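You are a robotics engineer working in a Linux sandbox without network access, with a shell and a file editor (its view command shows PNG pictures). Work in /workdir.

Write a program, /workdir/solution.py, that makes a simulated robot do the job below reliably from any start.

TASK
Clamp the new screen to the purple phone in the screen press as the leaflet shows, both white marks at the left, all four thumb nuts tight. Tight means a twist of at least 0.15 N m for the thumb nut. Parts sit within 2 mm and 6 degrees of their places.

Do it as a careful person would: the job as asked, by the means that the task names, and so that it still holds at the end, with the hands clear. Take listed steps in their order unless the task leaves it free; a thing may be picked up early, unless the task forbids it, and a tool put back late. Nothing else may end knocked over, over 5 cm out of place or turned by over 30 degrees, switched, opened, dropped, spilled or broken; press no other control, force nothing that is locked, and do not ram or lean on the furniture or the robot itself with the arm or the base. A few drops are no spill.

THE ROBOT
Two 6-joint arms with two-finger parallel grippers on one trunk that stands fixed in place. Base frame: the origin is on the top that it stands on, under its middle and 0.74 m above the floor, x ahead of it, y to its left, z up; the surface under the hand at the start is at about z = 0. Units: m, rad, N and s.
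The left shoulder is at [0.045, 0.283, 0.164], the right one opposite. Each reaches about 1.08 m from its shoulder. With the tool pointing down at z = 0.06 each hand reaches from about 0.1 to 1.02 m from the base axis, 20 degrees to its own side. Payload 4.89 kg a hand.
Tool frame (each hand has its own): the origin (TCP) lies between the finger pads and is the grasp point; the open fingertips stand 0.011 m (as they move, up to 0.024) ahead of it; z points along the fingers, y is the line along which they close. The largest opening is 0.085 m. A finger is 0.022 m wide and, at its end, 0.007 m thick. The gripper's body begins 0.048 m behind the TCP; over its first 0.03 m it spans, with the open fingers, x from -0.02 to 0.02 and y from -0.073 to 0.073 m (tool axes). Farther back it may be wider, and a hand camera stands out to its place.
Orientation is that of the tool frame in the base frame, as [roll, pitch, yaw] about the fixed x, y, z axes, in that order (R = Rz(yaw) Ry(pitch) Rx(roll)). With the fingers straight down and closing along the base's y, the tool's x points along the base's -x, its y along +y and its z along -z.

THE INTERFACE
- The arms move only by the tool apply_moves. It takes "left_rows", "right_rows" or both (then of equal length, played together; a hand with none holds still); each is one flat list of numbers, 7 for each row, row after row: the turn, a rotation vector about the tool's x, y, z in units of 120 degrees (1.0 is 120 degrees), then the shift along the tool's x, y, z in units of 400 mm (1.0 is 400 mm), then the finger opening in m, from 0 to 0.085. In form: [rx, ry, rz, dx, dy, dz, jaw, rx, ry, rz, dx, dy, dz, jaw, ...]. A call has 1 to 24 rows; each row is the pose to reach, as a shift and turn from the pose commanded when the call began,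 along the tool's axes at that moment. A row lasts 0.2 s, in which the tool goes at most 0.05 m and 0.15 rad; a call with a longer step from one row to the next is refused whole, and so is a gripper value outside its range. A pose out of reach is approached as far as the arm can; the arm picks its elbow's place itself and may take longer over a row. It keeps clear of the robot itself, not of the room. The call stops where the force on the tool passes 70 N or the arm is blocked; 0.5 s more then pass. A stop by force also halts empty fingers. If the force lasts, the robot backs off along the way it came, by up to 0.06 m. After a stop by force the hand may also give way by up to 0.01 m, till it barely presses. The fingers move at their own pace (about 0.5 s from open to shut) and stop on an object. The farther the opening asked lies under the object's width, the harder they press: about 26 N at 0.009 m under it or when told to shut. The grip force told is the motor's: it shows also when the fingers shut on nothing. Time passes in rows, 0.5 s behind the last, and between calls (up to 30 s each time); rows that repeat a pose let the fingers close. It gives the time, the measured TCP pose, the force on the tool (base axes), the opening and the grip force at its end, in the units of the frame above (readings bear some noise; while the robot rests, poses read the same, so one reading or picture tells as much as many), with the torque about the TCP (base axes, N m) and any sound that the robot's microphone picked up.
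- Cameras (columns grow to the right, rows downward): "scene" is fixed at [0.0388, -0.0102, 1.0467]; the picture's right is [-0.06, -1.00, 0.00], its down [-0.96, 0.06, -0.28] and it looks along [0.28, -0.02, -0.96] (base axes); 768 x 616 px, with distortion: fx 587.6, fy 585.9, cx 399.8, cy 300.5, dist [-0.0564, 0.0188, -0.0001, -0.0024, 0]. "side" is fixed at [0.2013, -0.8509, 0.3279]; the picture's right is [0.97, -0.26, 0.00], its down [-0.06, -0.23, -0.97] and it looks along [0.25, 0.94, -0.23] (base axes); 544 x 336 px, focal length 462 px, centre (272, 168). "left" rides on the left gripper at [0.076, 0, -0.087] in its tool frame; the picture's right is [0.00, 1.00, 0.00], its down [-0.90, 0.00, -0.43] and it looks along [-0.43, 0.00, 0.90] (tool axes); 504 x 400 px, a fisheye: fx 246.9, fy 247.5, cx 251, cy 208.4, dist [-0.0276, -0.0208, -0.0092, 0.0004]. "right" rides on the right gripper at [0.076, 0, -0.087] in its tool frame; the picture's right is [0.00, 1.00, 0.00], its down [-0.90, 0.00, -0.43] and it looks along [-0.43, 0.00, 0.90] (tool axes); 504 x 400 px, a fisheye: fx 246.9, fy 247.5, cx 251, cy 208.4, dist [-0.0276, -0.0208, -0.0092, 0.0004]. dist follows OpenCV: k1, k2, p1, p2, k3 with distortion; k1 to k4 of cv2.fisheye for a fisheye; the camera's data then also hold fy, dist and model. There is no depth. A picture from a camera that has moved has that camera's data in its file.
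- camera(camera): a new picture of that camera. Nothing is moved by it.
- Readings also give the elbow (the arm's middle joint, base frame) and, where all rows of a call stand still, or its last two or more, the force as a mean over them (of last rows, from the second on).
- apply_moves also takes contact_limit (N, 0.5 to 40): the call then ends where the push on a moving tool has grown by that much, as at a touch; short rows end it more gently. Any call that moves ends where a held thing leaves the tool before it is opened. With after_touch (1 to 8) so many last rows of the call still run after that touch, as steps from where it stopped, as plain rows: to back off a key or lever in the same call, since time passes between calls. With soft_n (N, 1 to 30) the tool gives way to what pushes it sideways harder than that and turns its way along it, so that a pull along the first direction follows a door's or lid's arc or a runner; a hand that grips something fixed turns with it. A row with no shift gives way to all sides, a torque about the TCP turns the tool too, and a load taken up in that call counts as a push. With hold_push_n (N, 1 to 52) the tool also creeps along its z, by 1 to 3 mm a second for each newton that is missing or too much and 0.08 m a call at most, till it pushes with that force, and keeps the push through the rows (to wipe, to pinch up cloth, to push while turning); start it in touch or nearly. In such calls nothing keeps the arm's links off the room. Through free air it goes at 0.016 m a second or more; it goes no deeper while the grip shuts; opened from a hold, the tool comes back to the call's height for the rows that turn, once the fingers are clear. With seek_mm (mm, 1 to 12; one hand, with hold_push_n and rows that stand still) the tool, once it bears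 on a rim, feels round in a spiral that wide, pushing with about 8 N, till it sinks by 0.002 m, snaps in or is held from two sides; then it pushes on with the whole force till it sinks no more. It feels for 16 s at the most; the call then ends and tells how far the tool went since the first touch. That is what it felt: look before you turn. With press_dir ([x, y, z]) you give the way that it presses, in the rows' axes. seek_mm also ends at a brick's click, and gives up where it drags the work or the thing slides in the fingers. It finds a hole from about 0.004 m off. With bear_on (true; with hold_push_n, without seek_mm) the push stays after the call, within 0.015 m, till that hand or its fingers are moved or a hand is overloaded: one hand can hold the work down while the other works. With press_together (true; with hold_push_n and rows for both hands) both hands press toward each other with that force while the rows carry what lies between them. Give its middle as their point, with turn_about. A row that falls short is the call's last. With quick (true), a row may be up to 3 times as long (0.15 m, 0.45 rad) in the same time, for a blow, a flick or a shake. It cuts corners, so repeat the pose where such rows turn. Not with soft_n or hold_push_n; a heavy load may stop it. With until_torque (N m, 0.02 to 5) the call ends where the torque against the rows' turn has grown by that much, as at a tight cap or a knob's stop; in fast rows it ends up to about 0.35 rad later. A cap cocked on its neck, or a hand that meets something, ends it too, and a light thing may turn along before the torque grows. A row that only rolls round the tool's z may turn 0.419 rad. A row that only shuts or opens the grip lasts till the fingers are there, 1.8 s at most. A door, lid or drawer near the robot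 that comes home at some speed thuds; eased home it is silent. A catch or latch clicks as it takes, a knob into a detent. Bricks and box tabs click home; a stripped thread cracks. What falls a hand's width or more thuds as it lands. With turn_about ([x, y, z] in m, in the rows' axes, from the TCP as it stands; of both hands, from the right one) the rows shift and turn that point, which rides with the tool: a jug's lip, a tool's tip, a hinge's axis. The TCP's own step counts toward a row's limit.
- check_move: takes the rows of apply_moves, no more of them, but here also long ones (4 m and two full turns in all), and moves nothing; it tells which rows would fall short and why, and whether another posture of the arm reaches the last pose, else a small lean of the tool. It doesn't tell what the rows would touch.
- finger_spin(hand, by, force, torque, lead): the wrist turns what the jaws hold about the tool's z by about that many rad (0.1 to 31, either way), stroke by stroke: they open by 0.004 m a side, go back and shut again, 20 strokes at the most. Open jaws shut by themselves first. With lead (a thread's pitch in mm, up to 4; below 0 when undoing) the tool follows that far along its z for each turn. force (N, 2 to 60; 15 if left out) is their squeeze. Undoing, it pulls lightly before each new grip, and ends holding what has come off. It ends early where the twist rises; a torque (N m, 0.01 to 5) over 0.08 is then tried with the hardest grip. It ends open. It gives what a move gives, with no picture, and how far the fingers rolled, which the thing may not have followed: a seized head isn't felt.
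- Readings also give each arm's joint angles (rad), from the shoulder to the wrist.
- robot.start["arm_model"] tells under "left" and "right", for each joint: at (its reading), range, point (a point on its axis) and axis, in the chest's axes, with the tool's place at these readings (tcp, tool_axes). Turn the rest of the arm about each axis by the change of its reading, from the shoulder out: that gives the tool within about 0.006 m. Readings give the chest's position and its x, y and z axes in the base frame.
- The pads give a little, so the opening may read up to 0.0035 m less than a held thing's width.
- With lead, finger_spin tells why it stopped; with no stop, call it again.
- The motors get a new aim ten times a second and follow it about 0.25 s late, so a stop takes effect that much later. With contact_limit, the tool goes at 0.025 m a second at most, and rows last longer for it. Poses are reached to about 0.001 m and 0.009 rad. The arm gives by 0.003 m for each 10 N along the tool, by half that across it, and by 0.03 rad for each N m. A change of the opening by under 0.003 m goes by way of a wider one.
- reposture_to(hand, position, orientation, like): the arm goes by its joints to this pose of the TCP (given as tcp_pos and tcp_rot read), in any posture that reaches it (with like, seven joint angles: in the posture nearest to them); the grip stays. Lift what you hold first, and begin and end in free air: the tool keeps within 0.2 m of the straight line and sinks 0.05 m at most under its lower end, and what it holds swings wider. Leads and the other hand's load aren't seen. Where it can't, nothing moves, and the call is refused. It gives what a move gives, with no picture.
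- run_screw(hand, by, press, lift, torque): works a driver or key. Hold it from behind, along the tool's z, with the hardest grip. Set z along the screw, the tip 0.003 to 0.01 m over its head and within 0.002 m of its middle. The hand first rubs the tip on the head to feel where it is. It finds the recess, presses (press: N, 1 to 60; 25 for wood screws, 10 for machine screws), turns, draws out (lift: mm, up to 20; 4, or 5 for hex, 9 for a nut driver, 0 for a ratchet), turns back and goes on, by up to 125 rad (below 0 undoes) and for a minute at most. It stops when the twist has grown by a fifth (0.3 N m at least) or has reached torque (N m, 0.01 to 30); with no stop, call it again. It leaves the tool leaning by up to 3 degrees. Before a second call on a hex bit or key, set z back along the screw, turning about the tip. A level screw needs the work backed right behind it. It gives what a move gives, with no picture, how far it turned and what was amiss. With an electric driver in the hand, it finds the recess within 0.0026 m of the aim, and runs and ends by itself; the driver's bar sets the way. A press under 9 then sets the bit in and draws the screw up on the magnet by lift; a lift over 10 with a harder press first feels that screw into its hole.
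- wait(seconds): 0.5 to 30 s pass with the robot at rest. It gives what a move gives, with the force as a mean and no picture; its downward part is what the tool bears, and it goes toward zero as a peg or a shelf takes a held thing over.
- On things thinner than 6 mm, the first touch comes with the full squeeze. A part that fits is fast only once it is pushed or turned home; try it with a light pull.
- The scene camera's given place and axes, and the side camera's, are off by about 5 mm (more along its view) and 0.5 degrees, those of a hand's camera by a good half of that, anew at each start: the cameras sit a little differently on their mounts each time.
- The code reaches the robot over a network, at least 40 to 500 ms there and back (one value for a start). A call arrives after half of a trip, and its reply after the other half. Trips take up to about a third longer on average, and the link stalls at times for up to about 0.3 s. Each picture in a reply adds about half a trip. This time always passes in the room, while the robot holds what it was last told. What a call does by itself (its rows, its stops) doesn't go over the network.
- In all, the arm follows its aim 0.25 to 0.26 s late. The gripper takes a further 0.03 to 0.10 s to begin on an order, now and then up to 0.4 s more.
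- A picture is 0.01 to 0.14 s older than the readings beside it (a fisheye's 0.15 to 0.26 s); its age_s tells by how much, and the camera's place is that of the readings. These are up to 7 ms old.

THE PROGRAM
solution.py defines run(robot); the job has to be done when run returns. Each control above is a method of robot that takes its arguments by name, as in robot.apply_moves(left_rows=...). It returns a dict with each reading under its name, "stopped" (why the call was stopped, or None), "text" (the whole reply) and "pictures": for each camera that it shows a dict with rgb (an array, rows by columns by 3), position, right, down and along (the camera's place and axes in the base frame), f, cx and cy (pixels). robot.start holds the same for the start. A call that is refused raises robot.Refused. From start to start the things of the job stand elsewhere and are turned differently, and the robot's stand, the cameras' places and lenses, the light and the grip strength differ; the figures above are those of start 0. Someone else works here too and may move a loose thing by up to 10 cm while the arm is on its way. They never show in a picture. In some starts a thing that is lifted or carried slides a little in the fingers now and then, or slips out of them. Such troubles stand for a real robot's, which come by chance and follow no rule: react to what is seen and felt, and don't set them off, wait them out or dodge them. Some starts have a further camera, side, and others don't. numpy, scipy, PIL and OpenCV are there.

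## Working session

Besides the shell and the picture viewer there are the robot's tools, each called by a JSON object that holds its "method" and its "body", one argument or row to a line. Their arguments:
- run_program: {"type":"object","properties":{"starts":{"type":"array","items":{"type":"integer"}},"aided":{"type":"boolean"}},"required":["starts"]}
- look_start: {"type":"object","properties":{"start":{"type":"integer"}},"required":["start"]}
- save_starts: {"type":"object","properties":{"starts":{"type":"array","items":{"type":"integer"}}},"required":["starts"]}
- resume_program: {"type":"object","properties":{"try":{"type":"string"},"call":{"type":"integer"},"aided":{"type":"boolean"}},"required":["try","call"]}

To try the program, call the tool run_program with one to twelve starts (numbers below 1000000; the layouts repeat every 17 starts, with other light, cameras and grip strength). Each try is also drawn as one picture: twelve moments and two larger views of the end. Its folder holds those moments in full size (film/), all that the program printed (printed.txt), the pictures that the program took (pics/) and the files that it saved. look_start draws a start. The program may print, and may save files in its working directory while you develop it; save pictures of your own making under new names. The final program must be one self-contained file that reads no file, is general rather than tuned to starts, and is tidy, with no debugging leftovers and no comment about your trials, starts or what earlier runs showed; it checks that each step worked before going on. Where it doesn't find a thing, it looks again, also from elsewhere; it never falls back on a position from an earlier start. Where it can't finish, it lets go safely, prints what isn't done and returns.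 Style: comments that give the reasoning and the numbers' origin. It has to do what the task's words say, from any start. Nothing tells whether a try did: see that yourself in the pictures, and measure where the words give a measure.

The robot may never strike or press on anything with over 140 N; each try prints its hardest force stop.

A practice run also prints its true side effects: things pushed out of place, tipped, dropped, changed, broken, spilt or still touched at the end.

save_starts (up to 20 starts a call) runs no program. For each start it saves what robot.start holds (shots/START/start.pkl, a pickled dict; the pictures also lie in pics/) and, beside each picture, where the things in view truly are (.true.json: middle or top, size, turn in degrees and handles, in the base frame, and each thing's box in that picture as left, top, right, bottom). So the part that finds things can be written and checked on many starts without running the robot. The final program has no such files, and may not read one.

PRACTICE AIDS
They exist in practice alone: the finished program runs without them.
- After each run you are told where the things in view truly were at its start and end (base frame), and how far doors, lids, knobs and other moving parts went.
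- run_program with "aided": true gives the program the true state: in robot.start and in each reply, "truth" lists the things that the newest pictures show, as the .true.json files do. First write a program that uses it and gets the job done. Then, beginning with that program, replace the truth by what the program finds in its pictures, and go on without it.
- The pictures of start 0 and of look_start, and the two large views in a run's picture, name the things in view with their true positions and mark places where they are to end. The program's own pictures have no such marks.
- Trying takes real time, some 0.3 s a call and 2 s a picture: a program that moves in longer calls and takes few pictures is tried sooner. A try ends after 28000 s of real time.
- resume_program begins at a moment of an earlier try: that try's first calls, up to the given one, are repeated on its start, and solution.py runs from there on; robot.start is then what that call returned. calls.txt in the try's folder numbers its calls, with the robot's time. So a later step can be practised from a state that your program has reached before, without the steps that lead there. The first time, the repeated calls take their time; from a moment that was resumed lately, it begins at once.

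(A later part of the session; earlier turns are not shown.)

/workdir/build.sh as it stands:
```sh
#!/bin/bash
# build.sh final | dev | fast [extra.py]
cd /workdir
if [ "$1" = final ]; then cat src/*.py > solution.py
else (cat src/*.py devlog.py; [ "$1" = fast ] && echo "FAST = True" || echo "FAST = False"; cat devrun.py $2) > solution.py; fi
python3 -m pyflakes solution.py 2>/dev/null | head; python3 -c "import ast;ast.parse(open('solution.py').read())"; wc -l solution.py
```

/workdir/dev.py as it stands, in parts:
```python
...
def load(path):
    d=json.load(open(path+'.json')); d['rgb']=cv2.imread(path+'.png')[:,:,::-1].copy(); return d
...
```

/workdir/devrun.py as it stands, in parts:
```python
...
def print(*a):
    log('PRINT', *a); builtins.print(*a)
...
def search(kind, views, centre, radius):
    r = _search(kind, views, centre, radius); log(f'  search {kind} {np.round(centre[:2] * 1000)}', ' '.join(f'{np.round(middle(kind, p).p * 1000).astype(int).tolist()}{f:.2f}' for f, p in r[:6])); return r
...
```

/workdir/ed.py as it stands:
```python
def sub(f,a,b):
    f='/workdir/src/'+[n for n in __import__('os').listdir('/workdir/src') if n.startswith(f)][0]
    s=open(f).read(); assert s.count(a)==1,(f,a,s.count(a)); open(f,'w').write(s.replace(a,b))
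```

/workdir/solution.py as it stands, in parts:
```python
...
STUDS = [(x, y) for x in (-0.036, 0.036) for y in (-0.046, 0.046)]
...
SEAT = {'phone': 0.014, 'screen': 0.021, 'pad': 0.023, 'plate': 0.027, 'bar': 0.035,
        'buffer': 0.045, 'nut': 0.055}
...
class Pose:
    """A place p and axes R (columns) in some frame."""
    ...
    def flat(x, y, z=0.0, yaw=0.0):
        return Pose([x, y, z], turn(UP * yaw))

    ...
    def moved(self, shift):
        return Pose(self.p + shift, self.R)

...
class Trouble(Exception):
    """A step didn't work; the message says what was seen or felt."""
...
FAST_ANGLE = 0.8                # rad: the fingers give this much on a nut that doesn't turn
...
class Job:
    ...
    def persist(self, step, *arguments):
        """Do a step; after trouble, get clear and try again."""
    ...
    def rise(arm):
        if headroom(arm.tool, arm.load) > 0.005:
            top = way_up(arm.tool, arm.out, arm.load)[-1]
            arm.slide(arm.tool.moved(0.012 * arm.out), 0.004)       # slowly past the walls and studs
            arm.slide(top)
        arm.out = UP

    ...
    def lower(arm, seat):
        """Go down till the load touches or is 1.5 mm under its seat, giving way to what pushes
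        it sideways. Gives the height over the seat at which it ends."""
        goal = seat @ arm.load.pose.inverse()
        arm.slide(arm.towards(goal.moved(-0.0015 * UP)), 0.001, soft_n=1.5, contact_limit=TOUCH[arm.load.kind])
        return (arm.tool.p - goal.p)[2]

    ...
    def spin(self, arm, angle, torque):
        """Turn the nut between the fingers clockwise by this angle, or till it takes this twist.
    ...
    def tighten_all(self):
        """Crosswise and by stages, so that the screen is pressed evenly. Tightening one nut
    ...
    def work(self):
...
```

View /workdir/runs/027_start110/film.png

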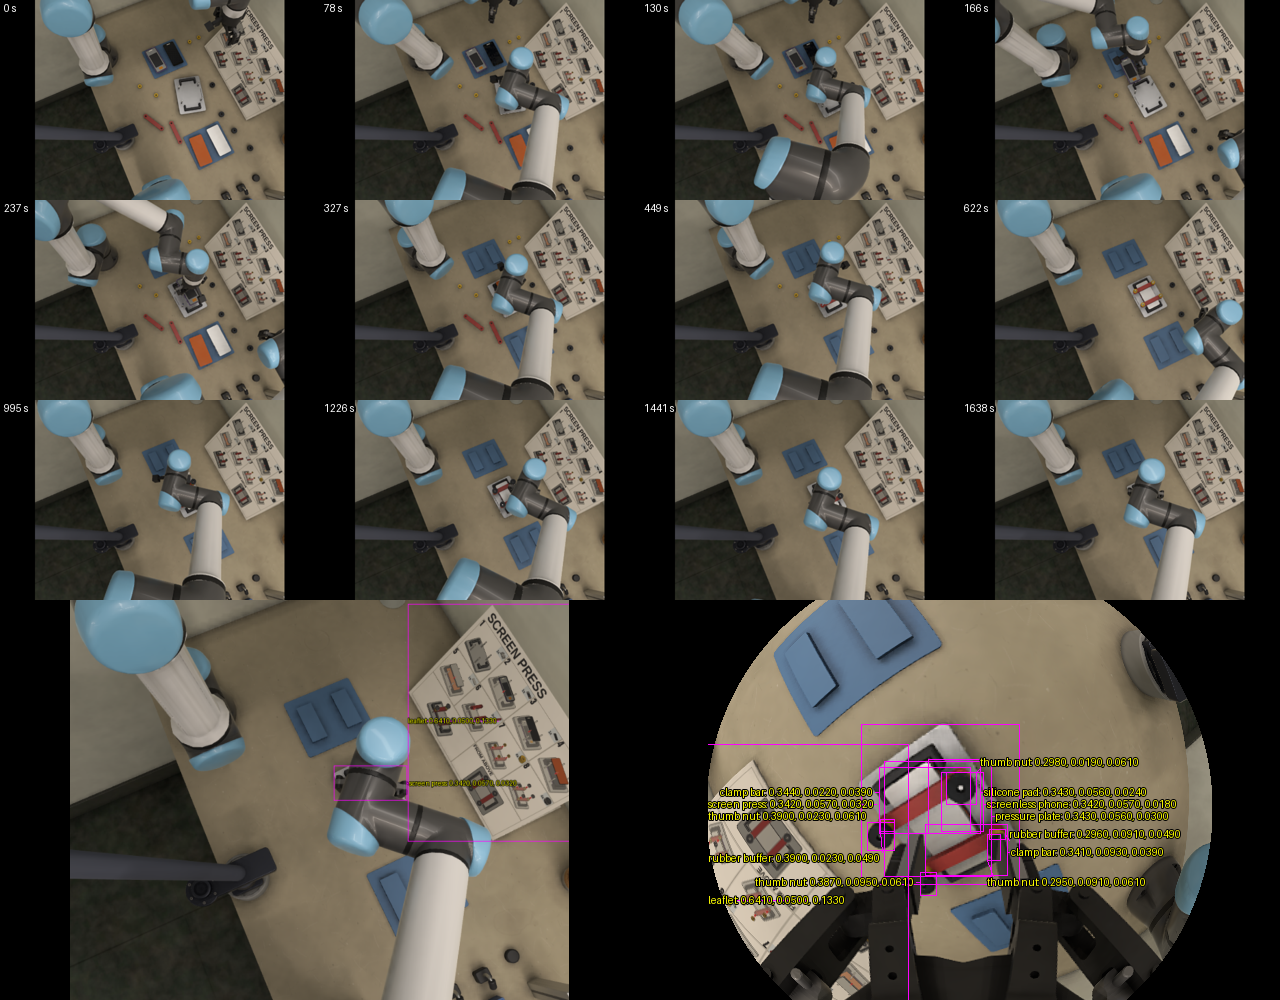

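```bash
cd /workdir && grep -h " finge " runs/*/log.txt | sed -e "s/.*'torque': \([0-9.]*\).*gap=[^ ]* [^ ]* \(.*\) {.*/\1 | \2/" | sort | uniq -c | sort -k1,1nr | head -40; echo; grep -l "too hard" runs/*/log.txt; echo; grep -h "too hard" runs/*/log.txt | head -6 | cut -c1-420
```

```text
    253 0.07 | 
    111 0.22 | the twist at the wrist rose to the torque asked for
    103 0.07 | the twist at the wrist rose to the torque asked for
     93 0.14 | the twist at the wrist rose to the torque asked for
     75 0.19 | the twist at the wrist rose to the torque asked for
      4 0.22 | 
      3 0.07 | the grip shut on nothing
      2 0.2 | 
      2 0.22 | the grip shut on nothing
      1 #467 t=877.5 finge r n=0 {'hand': 'right', 'by': 22, 'lead': 1.0} p=[426.1, 58.8, 82.7] r=[-3.135, 0.003, 1.178] F=[-0.9, -0.8, -0.1] T=[-0.01, 0.03, 0.01] gap=0.0371 0.1  {'fingers rolled': 17.104, 'strokes': 6}
      1 #468 t=947.0 finge r n=0 {'hand': 'right', 'by': 22, 'lead': 1.0} p=[425.6, 58.6, 81.4] r=[3.14, -0.005, 1.182] F=[0.4, 0.1, 0.4] T=[0.04, 0.0, 0.0] gap=0.0365 0.1  {'fingers rolled': 18.85, 'strokes': 7}
      1 #469 t=1027.0 finge r n=0 {'hand': 'right', 'by': 22, 'lead': 1.0} p=[425.9, 58.3, 79.1] r=[-3.136, 0.01, -0.661] F=[0.1, 0.0, 0.4] T=[-0.02, 0.02, -0.01] gap=0.0369 0.0 it turns too hard, or the strokes slip, at about 0.34 N m {'fingers rolled': 10.664, 'strokes': 10}
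      1 #516 t=1161.4 finge r n=0 {'hand': 'right', 'by': 22, 'lead': 1.0} p=[335.1, 61.9, 93.6] r=[3.136, 0.007, 1.355] F=[1.4, 0.0, -0.1] T=[0.02, -0.01, 0.01] gap=0.0373 0.0  {'fingers rolled': 17.453, 'strokes': 7}
      1 #517 t=1230.6 finge r n=0 {'hand': 'right', 'by': 22, 'lead': 1.0} p=[335.1, 61.2, 96.6] r=[-3.14, 0.01, 1.349] F=[0.6, 0.0, 0.1] T=[-0.01, 0.0, 0.01] gap=0.0373 0.1  {'fingers rolled': 18.85, 'strokes': 7}
      1 #518 t=1269.8 finge r n=0 {'hand': 'right', 'by': 22, 'lead': 1.0} p=[335.7, 61.7, 101.3] r=[3.141, -0.012, -1.794] F=[-0.6, -0.2, 1.1] T=[0.04, 0.01, 0.0] gap=0.0 19.5 the grip shut on nothing {'fingers rolled': 6.283, 'strokes': 3}
      1 #554 t=1398.4 finge l n=0 {'hand': 'left', 'by': 22, 'lead': 1.0} p=[428.6, 131.9, 85.7] r=[3.129, -0.002, 0.134] F=[0.2, -0.7, -1.0] T=[-0.01, 0.02, 0.03] gap=0.0382 0.1  {'fingers rolled': 18.675, 'strokes': 7}
      1 #555 t=1467.5 finge l n=0 {'hand': 'left', 'by': 22, 'lead': 1.0} p=[428.1, 131.9, 83.2] r=[3.132, 0.007, 0.126] F=[0.6, -0.5, 0.6] T=[-0.02, 0.0, 0.0] gap=0.0382 0.0  {'fingers rolled': 18.85, 'strokes': 7}
      1 #556 t=1534.0 finge l n=0 {'hand': 'left', 'by': 22, 'lead': 1.0} p=[428.9, 131.7, 80.2] r=[-3.133, 0.01, 1.889] F=[0.0, -0.6, -0.4] T=[-0.02, 0.0, 0.01] gap=0.0377 0.1 it turns too hard, or the strokes slip, at about 0.29 N m {'fingers rolled': 13.945, 'strokes': 7}
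      1 #576 t=761.2 finge l n=0 {'hand': 'left', 'by': 22, 'lead': 1.0} p=[398.1, 16.8, 84.9] r=[3.135, 0.012, -0.136] F=[-0.2, 0.0, 0.0] T=[0.01, -0.04, 0.0] gap=0.0376 0.1  {'fingers rolled': 18.85, 'strokes': 7}
      1 #577 t=828.3 finge l n=0 {'hand': 'left', 'by': 22, 'lead': 1.0} p=[398.7, 16.2, 81.4] r=[-3.135, 0.024, -0.139] F=[0.1, -0.1, -0.6] T=[0.0, 0.03, 0.0] gap=0.0376 0.1  {'fingers rolled': 18.85, 'strokes': 7}
      1 #578 t=881.8 finge l n=0 {'hand': 'left', 'by': 22, 'lead': 1.0} p=[398.9, 16.2, 79.2] r=[-3.124, 0.014, 1.134] F=[0.1, 0.1, -0.7] T=[0.0, -0.01, -0.02] gap=0.0376 0.0 it turns too hard, or the strokes slip, at about 0.21 N m {'fingers rolled': 8.57, 'strokes': 6}
      1 #603 t=966.6 finge l n=0 {'hand': 'left', 'by': 22, 'lead': 1.0} p=[304.9, 24.0, 101.1] r=[3.138, 0.002, -0.14] F=[-1.0, 0.7, 0.0] T=[0.0, -0.02, 0.0] gap=0.0377 0.0  {'fingers rolled': 16.755, 'strokes': 6}
      1 #604 t=969.0 finge l n=0 {'hand': 'left', 'by': 22, 'lead': 1.0} p=[304.9, 24.0, 101.1] r=[3.138, 0.002, -0.14] F=[0.8, 0.2, -0.5] T=[0.02, 0.0, 0.0] gap=0.0 20.6 the jaws are shut, and hold nothing {'heard': 'thud, thud, thud', 'fingers rolled': 0.0, 'strokes': 0}
      1 #605 t=971.1 finge l n=0 {'hand': 'left', 'by': 22, 'lead': 1.0} p=[304.9, 24.0, 101.1] r=[3.138, 0.002, -0.14] F=[0.5, -0.4, 0.3] T=[0.0, -0.01, 0.0] gap=0.0 21.1 the jaws are shut, and hold nothing {'fingers rolled': 0.0, 'strokes': 0}
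      1 #635 t=1065.9 finge l n=0 {'hand': 'left', 'by': 22, 'lead': 1.0} p=[407.6, 88.6, 84.1] r=[3.136, 0.005, 0.037] F=[-0.4, 0.3, -0.8] T=[0.02, -0.02, 0.0] gap=0.0375 0.0  {'fingers rolled': 19.199, 'strokes': 7}
      1 #636 t=1135.1 finge l n=0 {'hand': 'left', 'by': 22, 'lead': 1.0} p=[408.1, 88.3, 80.8] r=[-3.128, 0.009, 0.035] F=[-0.7, -0.5, 0.0] T=[0.04, 0.0, -0.04] gap=0.0371 0.0  {'fingers rolled': 18.85, 'strokes': 7}
      1 #637 t=1198.0 finge l n=0 {'hand': 'left', 'by': 22, 'lead': 1.0} p=[406.6, 89.6, 79.0] r=[-3.14, 0.0, 1.354] F=[0.2, -0.4, -0.1] T=[0.01, 0.04, 0.01] gap=0.0377 0.0 it turns too hard, or the strokes slip, at about 0.25 N m {'fingers rolled': 9.146, 'strokes': 8}
      1 #662 t=1288.3 finge l n=0 {'hand': 'left', 'by': 22, 'lead': 1.0} p=[312.3, 99.3, 93.4] r=[-3.127, 0.007, -0.133] F=[-0.2, -0.1, 0.3] T=[0.0, -0.02, -0.01] gap=0.0379 0.0  {'fingers rolled': 17.279, 'strokes': 7}
      1 #663 t=1355.9 finge l n=0 {'hand': 'left', 'by': 22, 'lead': 1.0} p=[312.7, 97.9, 98.1] r=[-3.122, 0.012, -0.131] F=[-0.2, 0.6, -0.4] T=[0.02, -0.03, 0.01] gap=0.0378 0.0  {'fingers rolled': 18.85, 'strokes': 7}
      1 #664 t=1405.5 finge l n=0 {'hand': 'left', 'by': 22, 'lead': 1.0} p=[313.0, 96.8, 102.0] r=[3.123, -0.014, 3.0] F=[0.4, 0.4, 0.3] T=[0.01, -0.03, 0.01] gap=0.0 20.8 the grip shut on nothing {'fingers rolled': 9.425, 'strokes': 4}
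      1 0.2 | the twist at the wrist rose to the torque asked for

runs/015_start0/log.txt
runs/015_start6/log.txt

#578 t=881.8 finge l n=0 {'hand': 'left', 'by': 22, 'lead': 1.0} p=[398.9, 16.2, 79.2] r=[-3.124, 0.014, 1.134] F=[0.1, 0.1, -0.7] T=[0.0, -0.01, -0.02] gap=0.0376 0.0 it turns too hard, or the strokes slip, at about 0.21 N m {'fingers rolled': 8.57, 'strokes': 6}
   TEXT fingers rolled: 8.57 | strokes: 6 | stopped: it turns too hard, or the strokes slip, at about 0.21 N m
#637 t=1198.0 finge l n=0 {'hand': 'left', 'by': 22, 'lead': 1.0} p=[406.6, 89.6, 79.0] r=[-3.14, 0.0, 1.354] F=[0.2, -0.4, -0.1] T=[0.01, 0.04, 0.01] gap=0.0377 0.0 it turns too hard, or the strokes slip, at about 0.25 N m {'fingers rolled': 9.146, 'strokes': 8}
   TEXT fingers rolled: 9.146 | strokes: 8 | stopped: it turns too hard, or the strokes slip, at about 0.25 N m
#469 t=1027.0 finge r n=0 {'hand': 'right', 'by': 22, 'lead': 1.0} p=[425.9, 58.3, 79.1] r=[-3.136, 0.01, -0.661] F=[0.1, 0.0, 0.4] T=[-0.02, 0.02, -0.01] gap=0.0369 0.0 it turns too hard, or the strokes slip, at about 0.34 N m {'fingers rolled': 10.664, 'strokes': 10}
   TEXT fingers rolled: 10.664 | strokes: 10 | stopped: it turns too hard, or the strokes slip, at about 0.34 N m
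```

```bash
cd /workdir && cat > tmp/end27.py <<'EOF'
import numpy as np
# press, phone, screen, pad, plate (x, y, yaw); bars (x, y, yaw); buffers; nuts -- end truth of batch 027
E={
104:[(.362,-.038,-69),(.362,-.038,-68),(.363,-.038,-68),(.362,-.037,-68),(.362,-.037,-68),(.375,-.071,-68),(.349,-.005,-69),(.392,.012),(.307,-.021),(.418,-.054),(.332,-.088),(.418,-.054),(.306,-.021),(.333,-.088),(.392,.013)],
112:[(.305,-.004,-90),(.305,-.005,-90),(.305,-.005,-90),(.305,-.005,90),(.305,-.004,-90),(.306,-.04,-90),(.305,.031,-90),(.259,-.04),(.351,.031),(.26,.031),(.351,-.04),(.351,.032),(.259,-.041),(.351,-.04),(.259,.031)],
113:[(.354,-.053,-90),(.354,-.052,-90),(.354,-.052,-90),(.354,-.053,91),(.354,-.052,-89),(.354,-.017,-90),(.354,-.088,90),(.399,-.017),(.4,-.088),(.308,-.089),(.308,-.018),(.308,-.017),(.4,-.016),(.308,-.089),(.4,-.088)],
114:[(.278,.139,-93),(.277,.139,-93),(.277,.138,-93),(.277,.138,-93),(.278,.138,-94),(.28,.174,-94),(.276,.103,87),(.234,.177),(.23,.106),(.321,.101),(.326,.171),(.234,.177),(.326,.172),(.23,.105),(.322,.1)],
115:[(.314,.091,-98),(.314,.091,-98),(.314,.091,-98),(.314,.091,-98),(.314,.091,-99),(.319,.126,82),(.31,.055,-98),(.273,.132),(.364,.119),(.264,.062),(.354,.049),(.274,.133),(.355,.048),(.365,.12),(.264,.061)],
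116:[(.315,.07,-104),(.315,.069,-104),(.315,.069,-104),(.316,.069,-105),(.315,.07,-105),(.324,.104,76),(.306,.035,-104),(.351,.023),(.28,.115),(.261,.046),(.368,.092),(.351,.023),(.262,.046),(.369,.093),(.28,.116)],
117:[(.362,.037,-94),(.362,.037,-93),(.362,.037,-93),(.362,.037,-93),(.363,.037,-94),(.36,.001,-94),(.364,.073,-94),(.313,.004),(.406,-.002),(.41,.069),(.318,.075),(.318,.076),(.314,.004),(.41,.07),(.406,-.002)],
118:[(.342,.184,-91),(.342,.185,-91),(.342,.185,-91),(.342,.184,-91),(.342,.184,-91),(.343,.221,89),(.341,.149,-91),(.296,.221),(.387,.148),(.295,.15),(.388,.219),(.295,.149),(.388,.22),(.296,.221),(.387,.148)],
106:[(.402,.376,-90),(.402,.376,-90),(.403,.376,-90),(.403,.375,-90),(.403,.376,-90),(.403,.412,-90),(.403,.339,-90),(.357,.411),(.357,.34),(.448,.412),(.448,.34),(.356,.34),(.448,.412),(.448,.34),(.356,.412)],
108:[(.379,.092,-91),(.379,.091,-91),(.379,.091,-91),(.379,.092,-92),(.379,.092,-92),(.378,.056,88),(.38,.127,-91),(.425,.126),(.424,.055),(.331,.057),(.334,.129),(.426,.127),(.424,.055),(.334,.129),(.332,.057)],
110:[(.342,.057,-88),(.342,.057,-88),(.342,.057,-88),(.343,.056,-88),(.343,.056,-88),(.344,.022,92),(.341,.093,-88),(.387,.094),(.39,.023),(.296,.091),(.297,.02),(.295,.091),(.387,.095),(.39,.023),(.298,.019)],
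107:[(.317,-.049,-101),(.316,-.049,-101),(.316,-.049,-101),(.316,-.049,-101),(.316,-.049,-100),(.323,-.014,-101),(.31,-.085,-101),(.356,-.093),(.368,-.023),(.279,-.006),(.265,-.076),(.278,-.005),(.265,-.076),(.355,-.093),(.369,-.022)]}
for s,e in E.items():
    c=np.array(e[0][:2]); a=np.radians(e[0][2]); R=np.array([[np.cos(a),-np.sin(a)],[np.sin(a),np.cos(a)]])
    loc=[(np.array(p[:2])-c)@R for p in e[1:]]
    slab=max(np.linalg.norm(p) for p in loc[:4]); bar=max(np.linalg.norm(abs(p)-[.036,0]) for p in loc[4:6])
    buf=max(np.linalg.norm(abs(p)-[.036,.046]) for p in loc[6:10]); nut=max(np.linalg.norm(abs(p)-[.036,.046]) for p in loc[10:])
    marked=max(abs((p[2]-e[0][2]+180)%360-180) for p in e[1:3]); rest=max(abs((p[2]-e[0][2]+90)%180-90) for p in e[3:7])
    print(s,'mm: slabs %.1f bars %.1f buffers %.1f nuts %.1f'%(slab*1e3,bar*1e3,buf*1e3,nut*1e3),'deg: marked',marked,'rest',rest, 'studs', len({tuple(np.sign(p)) for p in loc[10:]}))
EOF
python3 tmp/end27.py
```

```text
104 mm: slabs 1.0 bars 0.6 buffers 1.1 nuts 1.1 deg: marked 1 rest 1 studs 4
112 mm: slabs 1.0 bars 1.0 buffers 1.4 nuts 1.0 deg: marked 0 rest 0 studs 4
113 mm: slabs 1.0 bars 1.0 buffers 1.0 nuts 1.0 deg: marked 0 rest 1 studs 4
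114 mm: slabs 1.4 bars 1.0 buffers 1.6 nuts 0.6 deg: marked 0 rest 1 studs 4
115 mm: slabs 0.0 bars 1.1 buffers 1.4 nuts 1.1 deg: marked 0 rest 1 studs 4
116 mm: slabs 1.4 bars 1.0 buffers 1.8 nuts 1.0 deg: marked 0 rest 1 studs 4
117 mm: slabs 1.0 bars 0.5 buffers 1.3 nuts 0.6 deg: marked 1 rest 1 studs 4
118 mm: slabs 1.0 bars 1.1 buffers 1.3 nuts 1.0 deg: marked 0 rest 0 studs 4
106 mm: slabs 1.4 bars 1.4 buffers 1.4 nuts 0.0 deg: marked 0 rest 0 studs 4
108 mm: slabs 1.0 bars 1.1 buffers 1.4 nuts 0.4 deg: marked 0 rest 1 studs 4
110 mm: slabs 1.4 bars 1.2 buffers 1.3 nuts 0.9 deg: marked 0 rest 0 studs 4
107 mm: slabs 1.0 bars 0.9 buffers 1.2 nuts 0.7 deg: marked 0 rest 1 studs 4
```

```bash
cd /workdir && cat mont.py; cat > tmp/seq.py <<'EOF'
import sys,glob,json,os
import numpy as np
run=sys.argv[1]
fs=sorted(glob.glob(f'runs/{run}/pics/*.json'))
out=[]
for f in fs:
    d=json.load(open(f)); p=np.array(d['position']); 
    out.append(f"{os.path.basename(f)[:5]}({p[0]*1e3:.0f},{p[1]*1e3:.0f},{p[2]*1e3:.0f})")
print(' '.join(out[int(sys.argv[2]):int(sys.argv[3])]))
EOF
python3 tmp/seq.py 027_start115 36 70; echo; python3 tmp/seq.py 027_start117 36 70; echo; python3 tmp/seq.py 027_start107 36 70
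```

```text
import sys, cv2, numpy as np
# usage: mont.py out cols scale rot files...
out, cols, sc, rot = sys.argv[1], int(sys.argv[2]), float(sys.argv[3]), int(sys.argv[4])
ims=[]
for f in sys.argv[5:]:
    im=cv2.imread(f)
    if rot: im=cv2.rotate(im,cv2.ROTATE_180)
    im=cv2.resize(im,None,fx=sc,fy=sc,interpolation=cv2.INTER_CUBIC if sc>1 else cv2.INTER_AREA)
    cv2.putText(im,f.split('/')[-1][:-4],(3,14),0,0.5,(0,255,255),1)
    ims.append(im)
h=max(i.shape[0] for i in ims); w=max(i.shape[1] for i in ims)
ims=[cv2.copyMakeBorder(i,0,h-i.shape[0],0,w-i.shape[1],0) for i in ims]
while len(ims)%cols: ims.append(ims[0]*0)
cv2.imwrite(out,np.vstack([np.hstack(ims[k:k+cols]) for k in range(0,len(ims),cols)]))
199_l(36,167,114) 205_l(248,133,186) 215_l(246,129,203) 219_l(295,491,222) 226_l(282,514,134) 233_l(340,80,205) 242_l(341,80,220) 247_l(54,231,220) 261_l(48,217,227) 264_l(-49,114,176) 268_l(-36,212,235) 272_l(128,258,227) 276_l(126,115,175) 279_l(209,253,236) 286_l(189,176,88) 292_l(316,36,160) 299_l(317,35,175) 303_l(556,393,209) 306_l(482,318,205) 309_l(404,393,206) 316_l(414,433,113) 323_l(330,116,185) 330_l(331,116,203) 333_l(376,230,207) 336_l(487,231,206) 341_l(378,123,206) 347_l(368,139,113) 353_l(193,64,185) 363_l(194,63,202) 367_l(378,-136,201) 374_l(376,-137,114) 381_l(292,15,186) 392_l(287,62,201) 395_l(386,-212,202)

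199_r(158,239,203) 206_l(131,192,221) 214_l(147,211,134) 220_l(416,65,207) 228_l(415,66,219) 231_l(538,90,201) 242_l(539,91,205) 245_l(463,167,207) 248_l(387,90,207) 256_l(429,80,114) 262_l(337,70,186) 270_l(338,68,200) 273_l(377,14,207) 276_l(456,90,207) 280_l(454,-62,207) 289_l(381,-8,113) 295_l(336,-2,186) 304_l(337,-2,203) 307_l(266,354,206) 310_l(377,356,207) 314_l(268,463,207) 321_l(394,476,88) 327_l(377,154,161) 335_l(376,153,174) 338_l(314,223,205) 341_l(208,222,208) 344_l(206,114,207) 350_l(213,108,113) 357_l(252,-36,185) 365_l(251,-36,202) 368_l(402,-228,202) 377_l(401,-226,114) 383_l(345,-40,187) 393_l(489,-19,201)

210_r(89,23,135) 218_r(350,-13,207) 227_r(349,-15,221) 230_l(503,262,200) 239_l(508,255,113) 247_l(442,6,187) 255_l(443,8,201) 259_l(547,382,202) 267_l(549,382,114) 273_l(332,54,186) 281_l(330,54,202) 284_l(407,430,198) 297_l(382,411,207) 300_l(491,412,206) 304_l(382,304,206) 308_l(450,236,206) 311_l(448,346,206) 315_l(556,236,207) 324_l(576,269,113) 330_l(388,-160,184) 337_l(385,-161,204) 341_l(393,34,206) 344_l(285,35,207) 347_l(286,144,206) 354_l(326,164,112) 361_l(284,3,184) 368_l(282,2,202) 372_r(487,-378,197) 381_r(481,-377,113) 387_r(388,-160,186) 397_r(380,-20,202) 400_r(570,-315,202) 410_r(566,-316,113) 417_r(384,55,185)
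```

```bash
cd /workdir && python3 mont.py tmp/a.png 3 0.8 0 runs/027_start115/pics/{247,261,264}_left.png runs/027_start117/pics/{231,242,245}_right.png runs/027_start107/pics/{284,297,300}_left.png
```

```text
[ WARN:0@0.061] global loadsave.cpp:275 findDecoder imread_('runs/027_start117/pics/231_right.png'): can't open/read file: check file path/integrity
Traceback (most recent call last):
  File "/workdir/mont.py", line 8, in <module>
    im=cv2.resize(im,None,fx=sc,fy=sc,interpolation=cv2.INTER_CUBIC if sc>1 else cv2.INTER_AREA)
cv2.error: OpenCV(4.12.0) /io/opencv/modules/imgproc/src/resize.cpp:4208: error: (-215:Assertion failed) !ssize.empty() in function 'resize'
```

View /workdir/tmp/a.png

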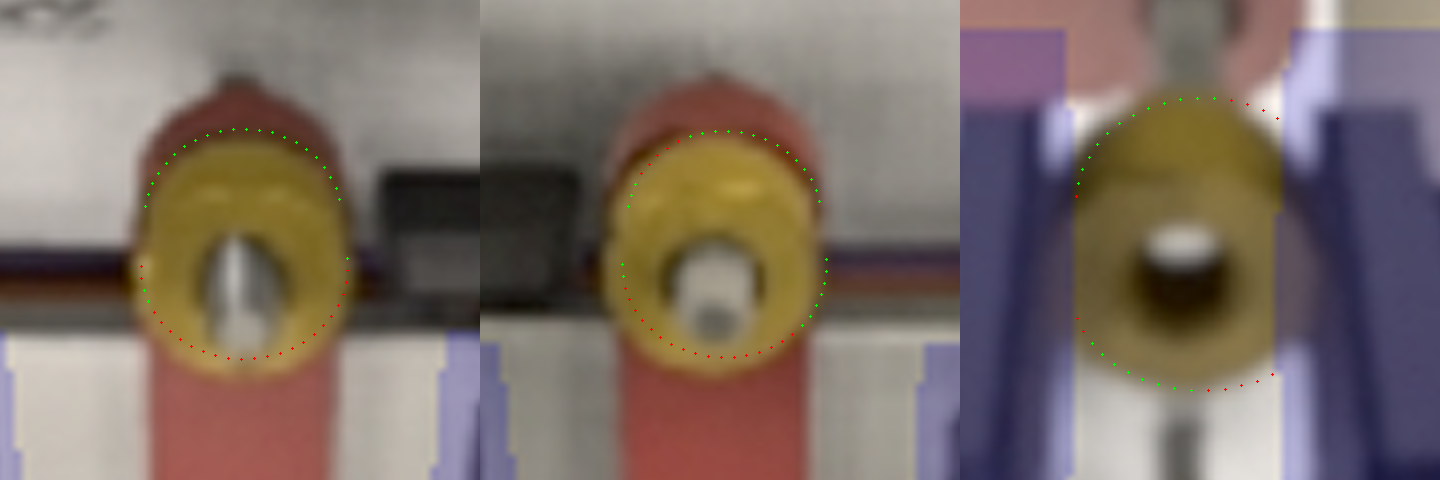

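```bash
cd /workdir && python3 mont.py tmp/a.png 3 0.8 0 runs/027_start115/pics/{247,261,272}_left.png runs/027_start117/pics/{231,242,245}_left.png runs/027_start107/pics/{284,297,300}_left.png
```

```text
(no output)
```

View /workdir/tmp/a.png

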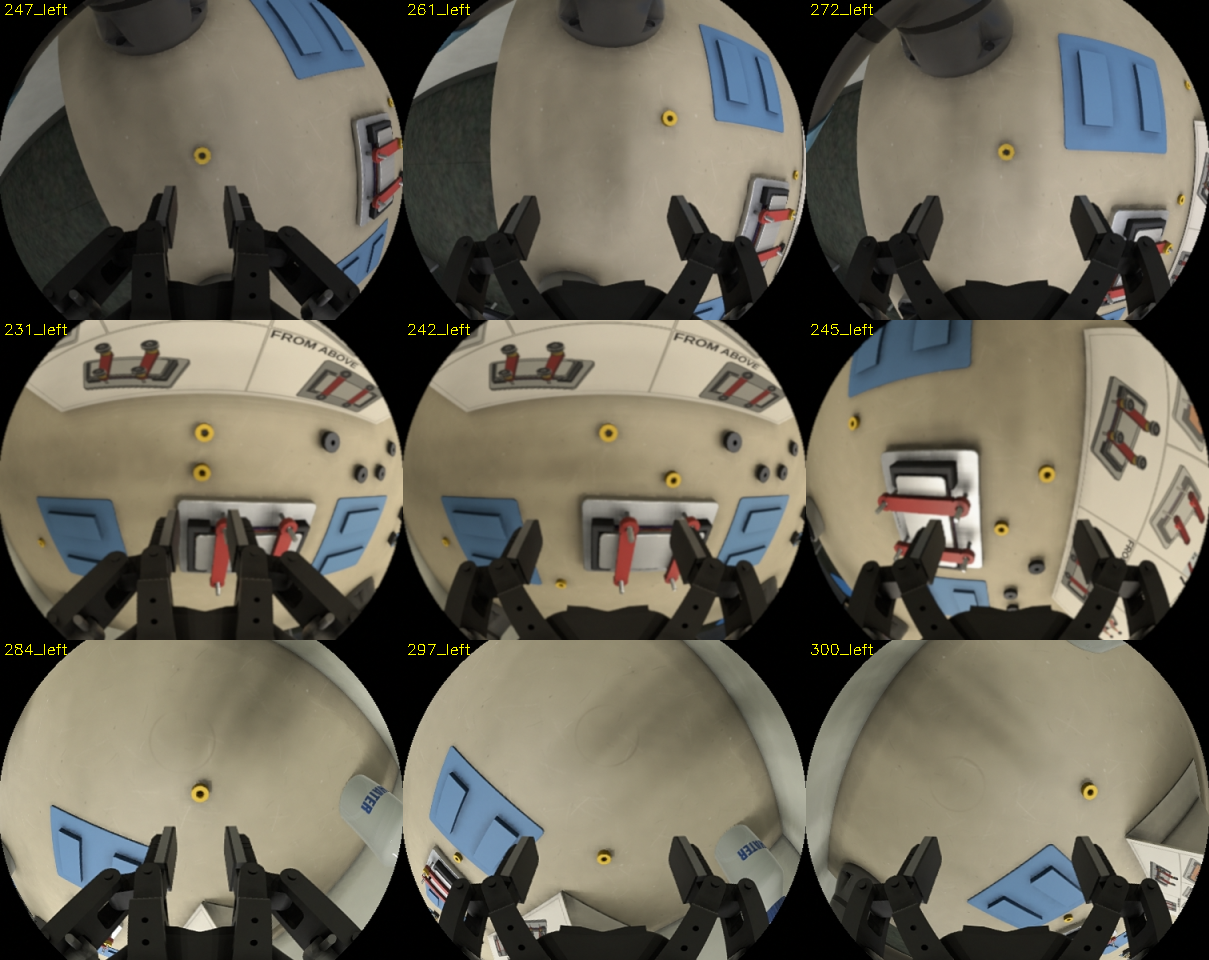

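```bash
cd /workdir && cat > tmp/tight.py <<'EOF'
from ed import sub
sub('00', "import itertools\n", "import itertools\nimport re\n")
sub('40', """# N m. The stages end half as high again as the 0.15 asked. The fingers may slip on a nut at
# that twist, so the test whether it still turns is made a little lower.
STAGES, PROOF = (0.07, 0.14, 0.22), 0.19
""", """# N m. The stages end half as high again as the task asks. The fingers may slip on a nut at
# that twist, so the test whether it still turns is made a little lower.
TIGHT, STAGES, PROOF = 0.15, (0.07, 0.14, 0.22), 0.19
""")
sub('40', """        self.misses = 0                             # grips in a row that didn't take hold
        self.tight = False
""", """        self.misses = 0                             # grips in a row that didn't take hold
""")
sub('40', """        Gives how far the fingers went, and whether the twist was reached.\"\"\"
""", """        Gives how far the fingers went, and the twist that stopped them (0 if none did).\"\"\"
""")
sub('40', """        if why and 'twist' not in why and 'too hard' not in why:
            raise Trouble(f'turning a nut was stopped ({why})')
        return total, bool(why)
""", """        if not why or 'twist' in why:
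            return total, torque if why else 0.0
        slipped = re.search(r'too hard.* (\\d+\\.\\d+) N m', why)
        if not slipped:
            raise Trouble(f'turning a nut was stopped ({why})')
        return total, float(slipped[1])
""")
sub('40', """        \"\"\"Twist a nut to the torque. Gives the angle that this took.\"\"\"
""", """        \"\"\"Twist a nut to the torque. Gives the angle that this took and the twist reached.\"\"\"
""")
sub('40', """        angle, resisted = self.spin(arm, 24, torque)
        self.rise(arm)
        if not resisted:
            raise Trouble('a nut turns without getting tight')
        return angle
""", """        angle, twist = self.spin(arm, 24, torque)
        self.rise(arm)
        if not twist or twist < TIGHT < torque:
            raise Trouble("a nut doesn't get tight")
        return angle, twist
""")
sub('40', """        eases others, so up to three more rounds follow, till none of them turns any more.\"\"\"
        seats = [Pose.flat(*STUDS[k], SEAT['nut']) for k in (0, 3, 1, 2)]
        for torque in STAGES + (PROOF,) * 3:
            angles = [self.persist(self.tighten, seat, torque) for seat in seats]
            if torque == PROOF and max(angles) < FAST_ANGLE:
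                break
        self.tight = True
""", """        eases others, so up to three more rounds follow, till none of them turns any more. Gives
        the least twist that a nut then stood.\"\"\"
        seats = [Pose.flat(*STUDS[k], SEAT['nut']) for k in (0, 3, 1, 2)]
        for torque in STAGES + (PROOF,) * 3:
            angles, twists = zip(*[self.persist(self.tighten, seat, torque) for seat in seats])
            if torque == PROOF and max(angles) < FAST_ANGLE:
                return min(twists)
        raise Trouble('a nut still turns, or the fingers slip on it')
""")
sub('40', """        return left + ['tighten the nuts'] * (not self.tight)
""", """        return left + ['tighten the nuts']
""")
sub('40', """                self.persist(self.centre_screen)
        self.tighten_all()
""", """                self.persist(self.centre_screen)
        return self.tighten_all()
""")
sub('50', """        job.work()
""", """        twist = job.work()
        print(f'Done: the press is filled, and each nut stands a twist of {twist:.2f} N m.')
""")
EOF
PYTHONPATH=. python3 tmp/tight.py && ./build.sh final && diff tmp/solution_027.py solution.py; awk 'length>120 {print FILENAME": "FNR": "length}' solution.py
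cat > tmp/spin_test.py <<'EOF'
import solution as S
class R:
    def __init__(s, why): s.why=why
    def finger_spin(s, **k): return {'fingers rolled': k['by'] if not s.why else 0.3, 'stopped': s.why}
class A:
    side='left'
    def read(s, r): return r
for why in (None, 'the twist at the wrist rose to the torque asked for', 'it turns too hard, or the strokes slip, at about 0.21 N m', 'it turns too hard, or the strokes slip, at about 0.12 N m', 'the grip shut on nothing'):
    j=S.Job.__new__(S.Job); j.robot=R(why)
    try: print(why, '->', j.spin(A(), 24, 0.22))
    except S.Trouble as e: print(why, '-> Trouble', e)
EOF
PYTHONPATH=. python3 tmp/spin_test.py; grep -n "\.tight\b" solution.py devlog.py devrun.py
```

```text
2427 solution.py
2a3
> import re
1953c1954
< # N m. The stages end half as high again as the 0.15 asked. The fingers may slip on a nut at
---
> # N m. The stages end half as high again as the task asks. The fingers may slip on a nut at
1955c1956
< STAGES, PROOF = (0.07, 0.14, 0.22), 0.19
---
> TIGHT, STAGES, PROOF = 0.15, (0.07, 0.14, 0.22), 0.19
1973d1973
<         self.tight = False
2343c2343
<         Gives how far the fingers went, and whether the twist was reached."""
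---
>         Gives how far the fingers went, and the twist that stopped them (0 if none did)."""
2350c2350,2353
<         if why and 'twist' not in why and 'too hard' not in why:
---
>         if not why or 'twist' in why:
>             return total, torque if why else 0.0
>         slipped = re.search(r'too hard.* (\d+\.\d+) N m', why)
>         if not slipped:
2352c2355
<         return total, bool(why)
---
>         return total, float(slipped[1])
2361c2364
<         """Twist a nut to the torque. Gives the angle that this took."""
---
>         """Twist a nut to the torque. Gives the angle that this took and the twist reached."""
2365c2368
<         angle, resisted = self.spin(arm, 24, torque)
---
>         angle, twist = self.spin(arm, 24, torque)
2367,2369c2370,2372
<         if not resisted:
<             raise Trouble('a nut turns without getting tight')
<         return angle
---
>         if not twist or twist < TIGHT < torque:
>             raise Trouble("a nut doesn't get tight")
>         return angle, twist
2373c2376,2377
<         eases others, so up to three more rounds follow, till none of them turns any more."""
---
>         eases others, so up to three more rounds follow, till none of them turns any more. Gives
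>         the least twist that a nut then stood."""
2376c2380
<             angles = [self.persist(self.tighten, seat, torque) for seat in seats]
---
>             angles, twists = zip(*[self.persist(self.tighten, seat, torque) for seat in seats])
2378,2379c2382,2383
<                 break
<         self.tight = True
---
>                 return min(twists)
>         raise Trouble('a nut still turns, or the fingers slip on it')
2400c2404
<         return left + ['tighten the nuts'] * (not self.tight)
---
>         return left + ['tighten the nuts']
2412c2416
<         self.tighten_all()
---
>         return self.tighten_all()
2418c2422,2423
<         job.work()
---
>         twist = job.work()
>         print(f'Done: the press is filled, and each nut stands a twist of {twist:.2f} N m.')
Traceback (most recent call last):
  File "/workdir/tmp/spin_test.py", line 1, in <module>
    import solution as S
  File "/workdir/solution.py", line 7, in <module>
    import cv2
ModuleNotFoundError: No module named 'cv2'
```

```bash
cd /workdir && PYTHONPATH=.:$PYTHONPATH python3 tmp/spin_test.py && rm -rf tmp/src_028 && cp -r src tmp/src_028 && cp solution.py tmp/solution_028.py
```

```text
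None -> (24.0, 0.0)
the twist at the wrist rose to the torque asked for -> (0.3, 0.22)
it turns too hard, or the strokes slip, at about 0.21 N m -> (0.3, 0.21)
it turns too hard, or the strokes slip, at about 0.12 N m -> (0.3, 0.12)
the grip shut on nothing -> Trouble turning a nut was stopped (the grip shut on nothing)
```

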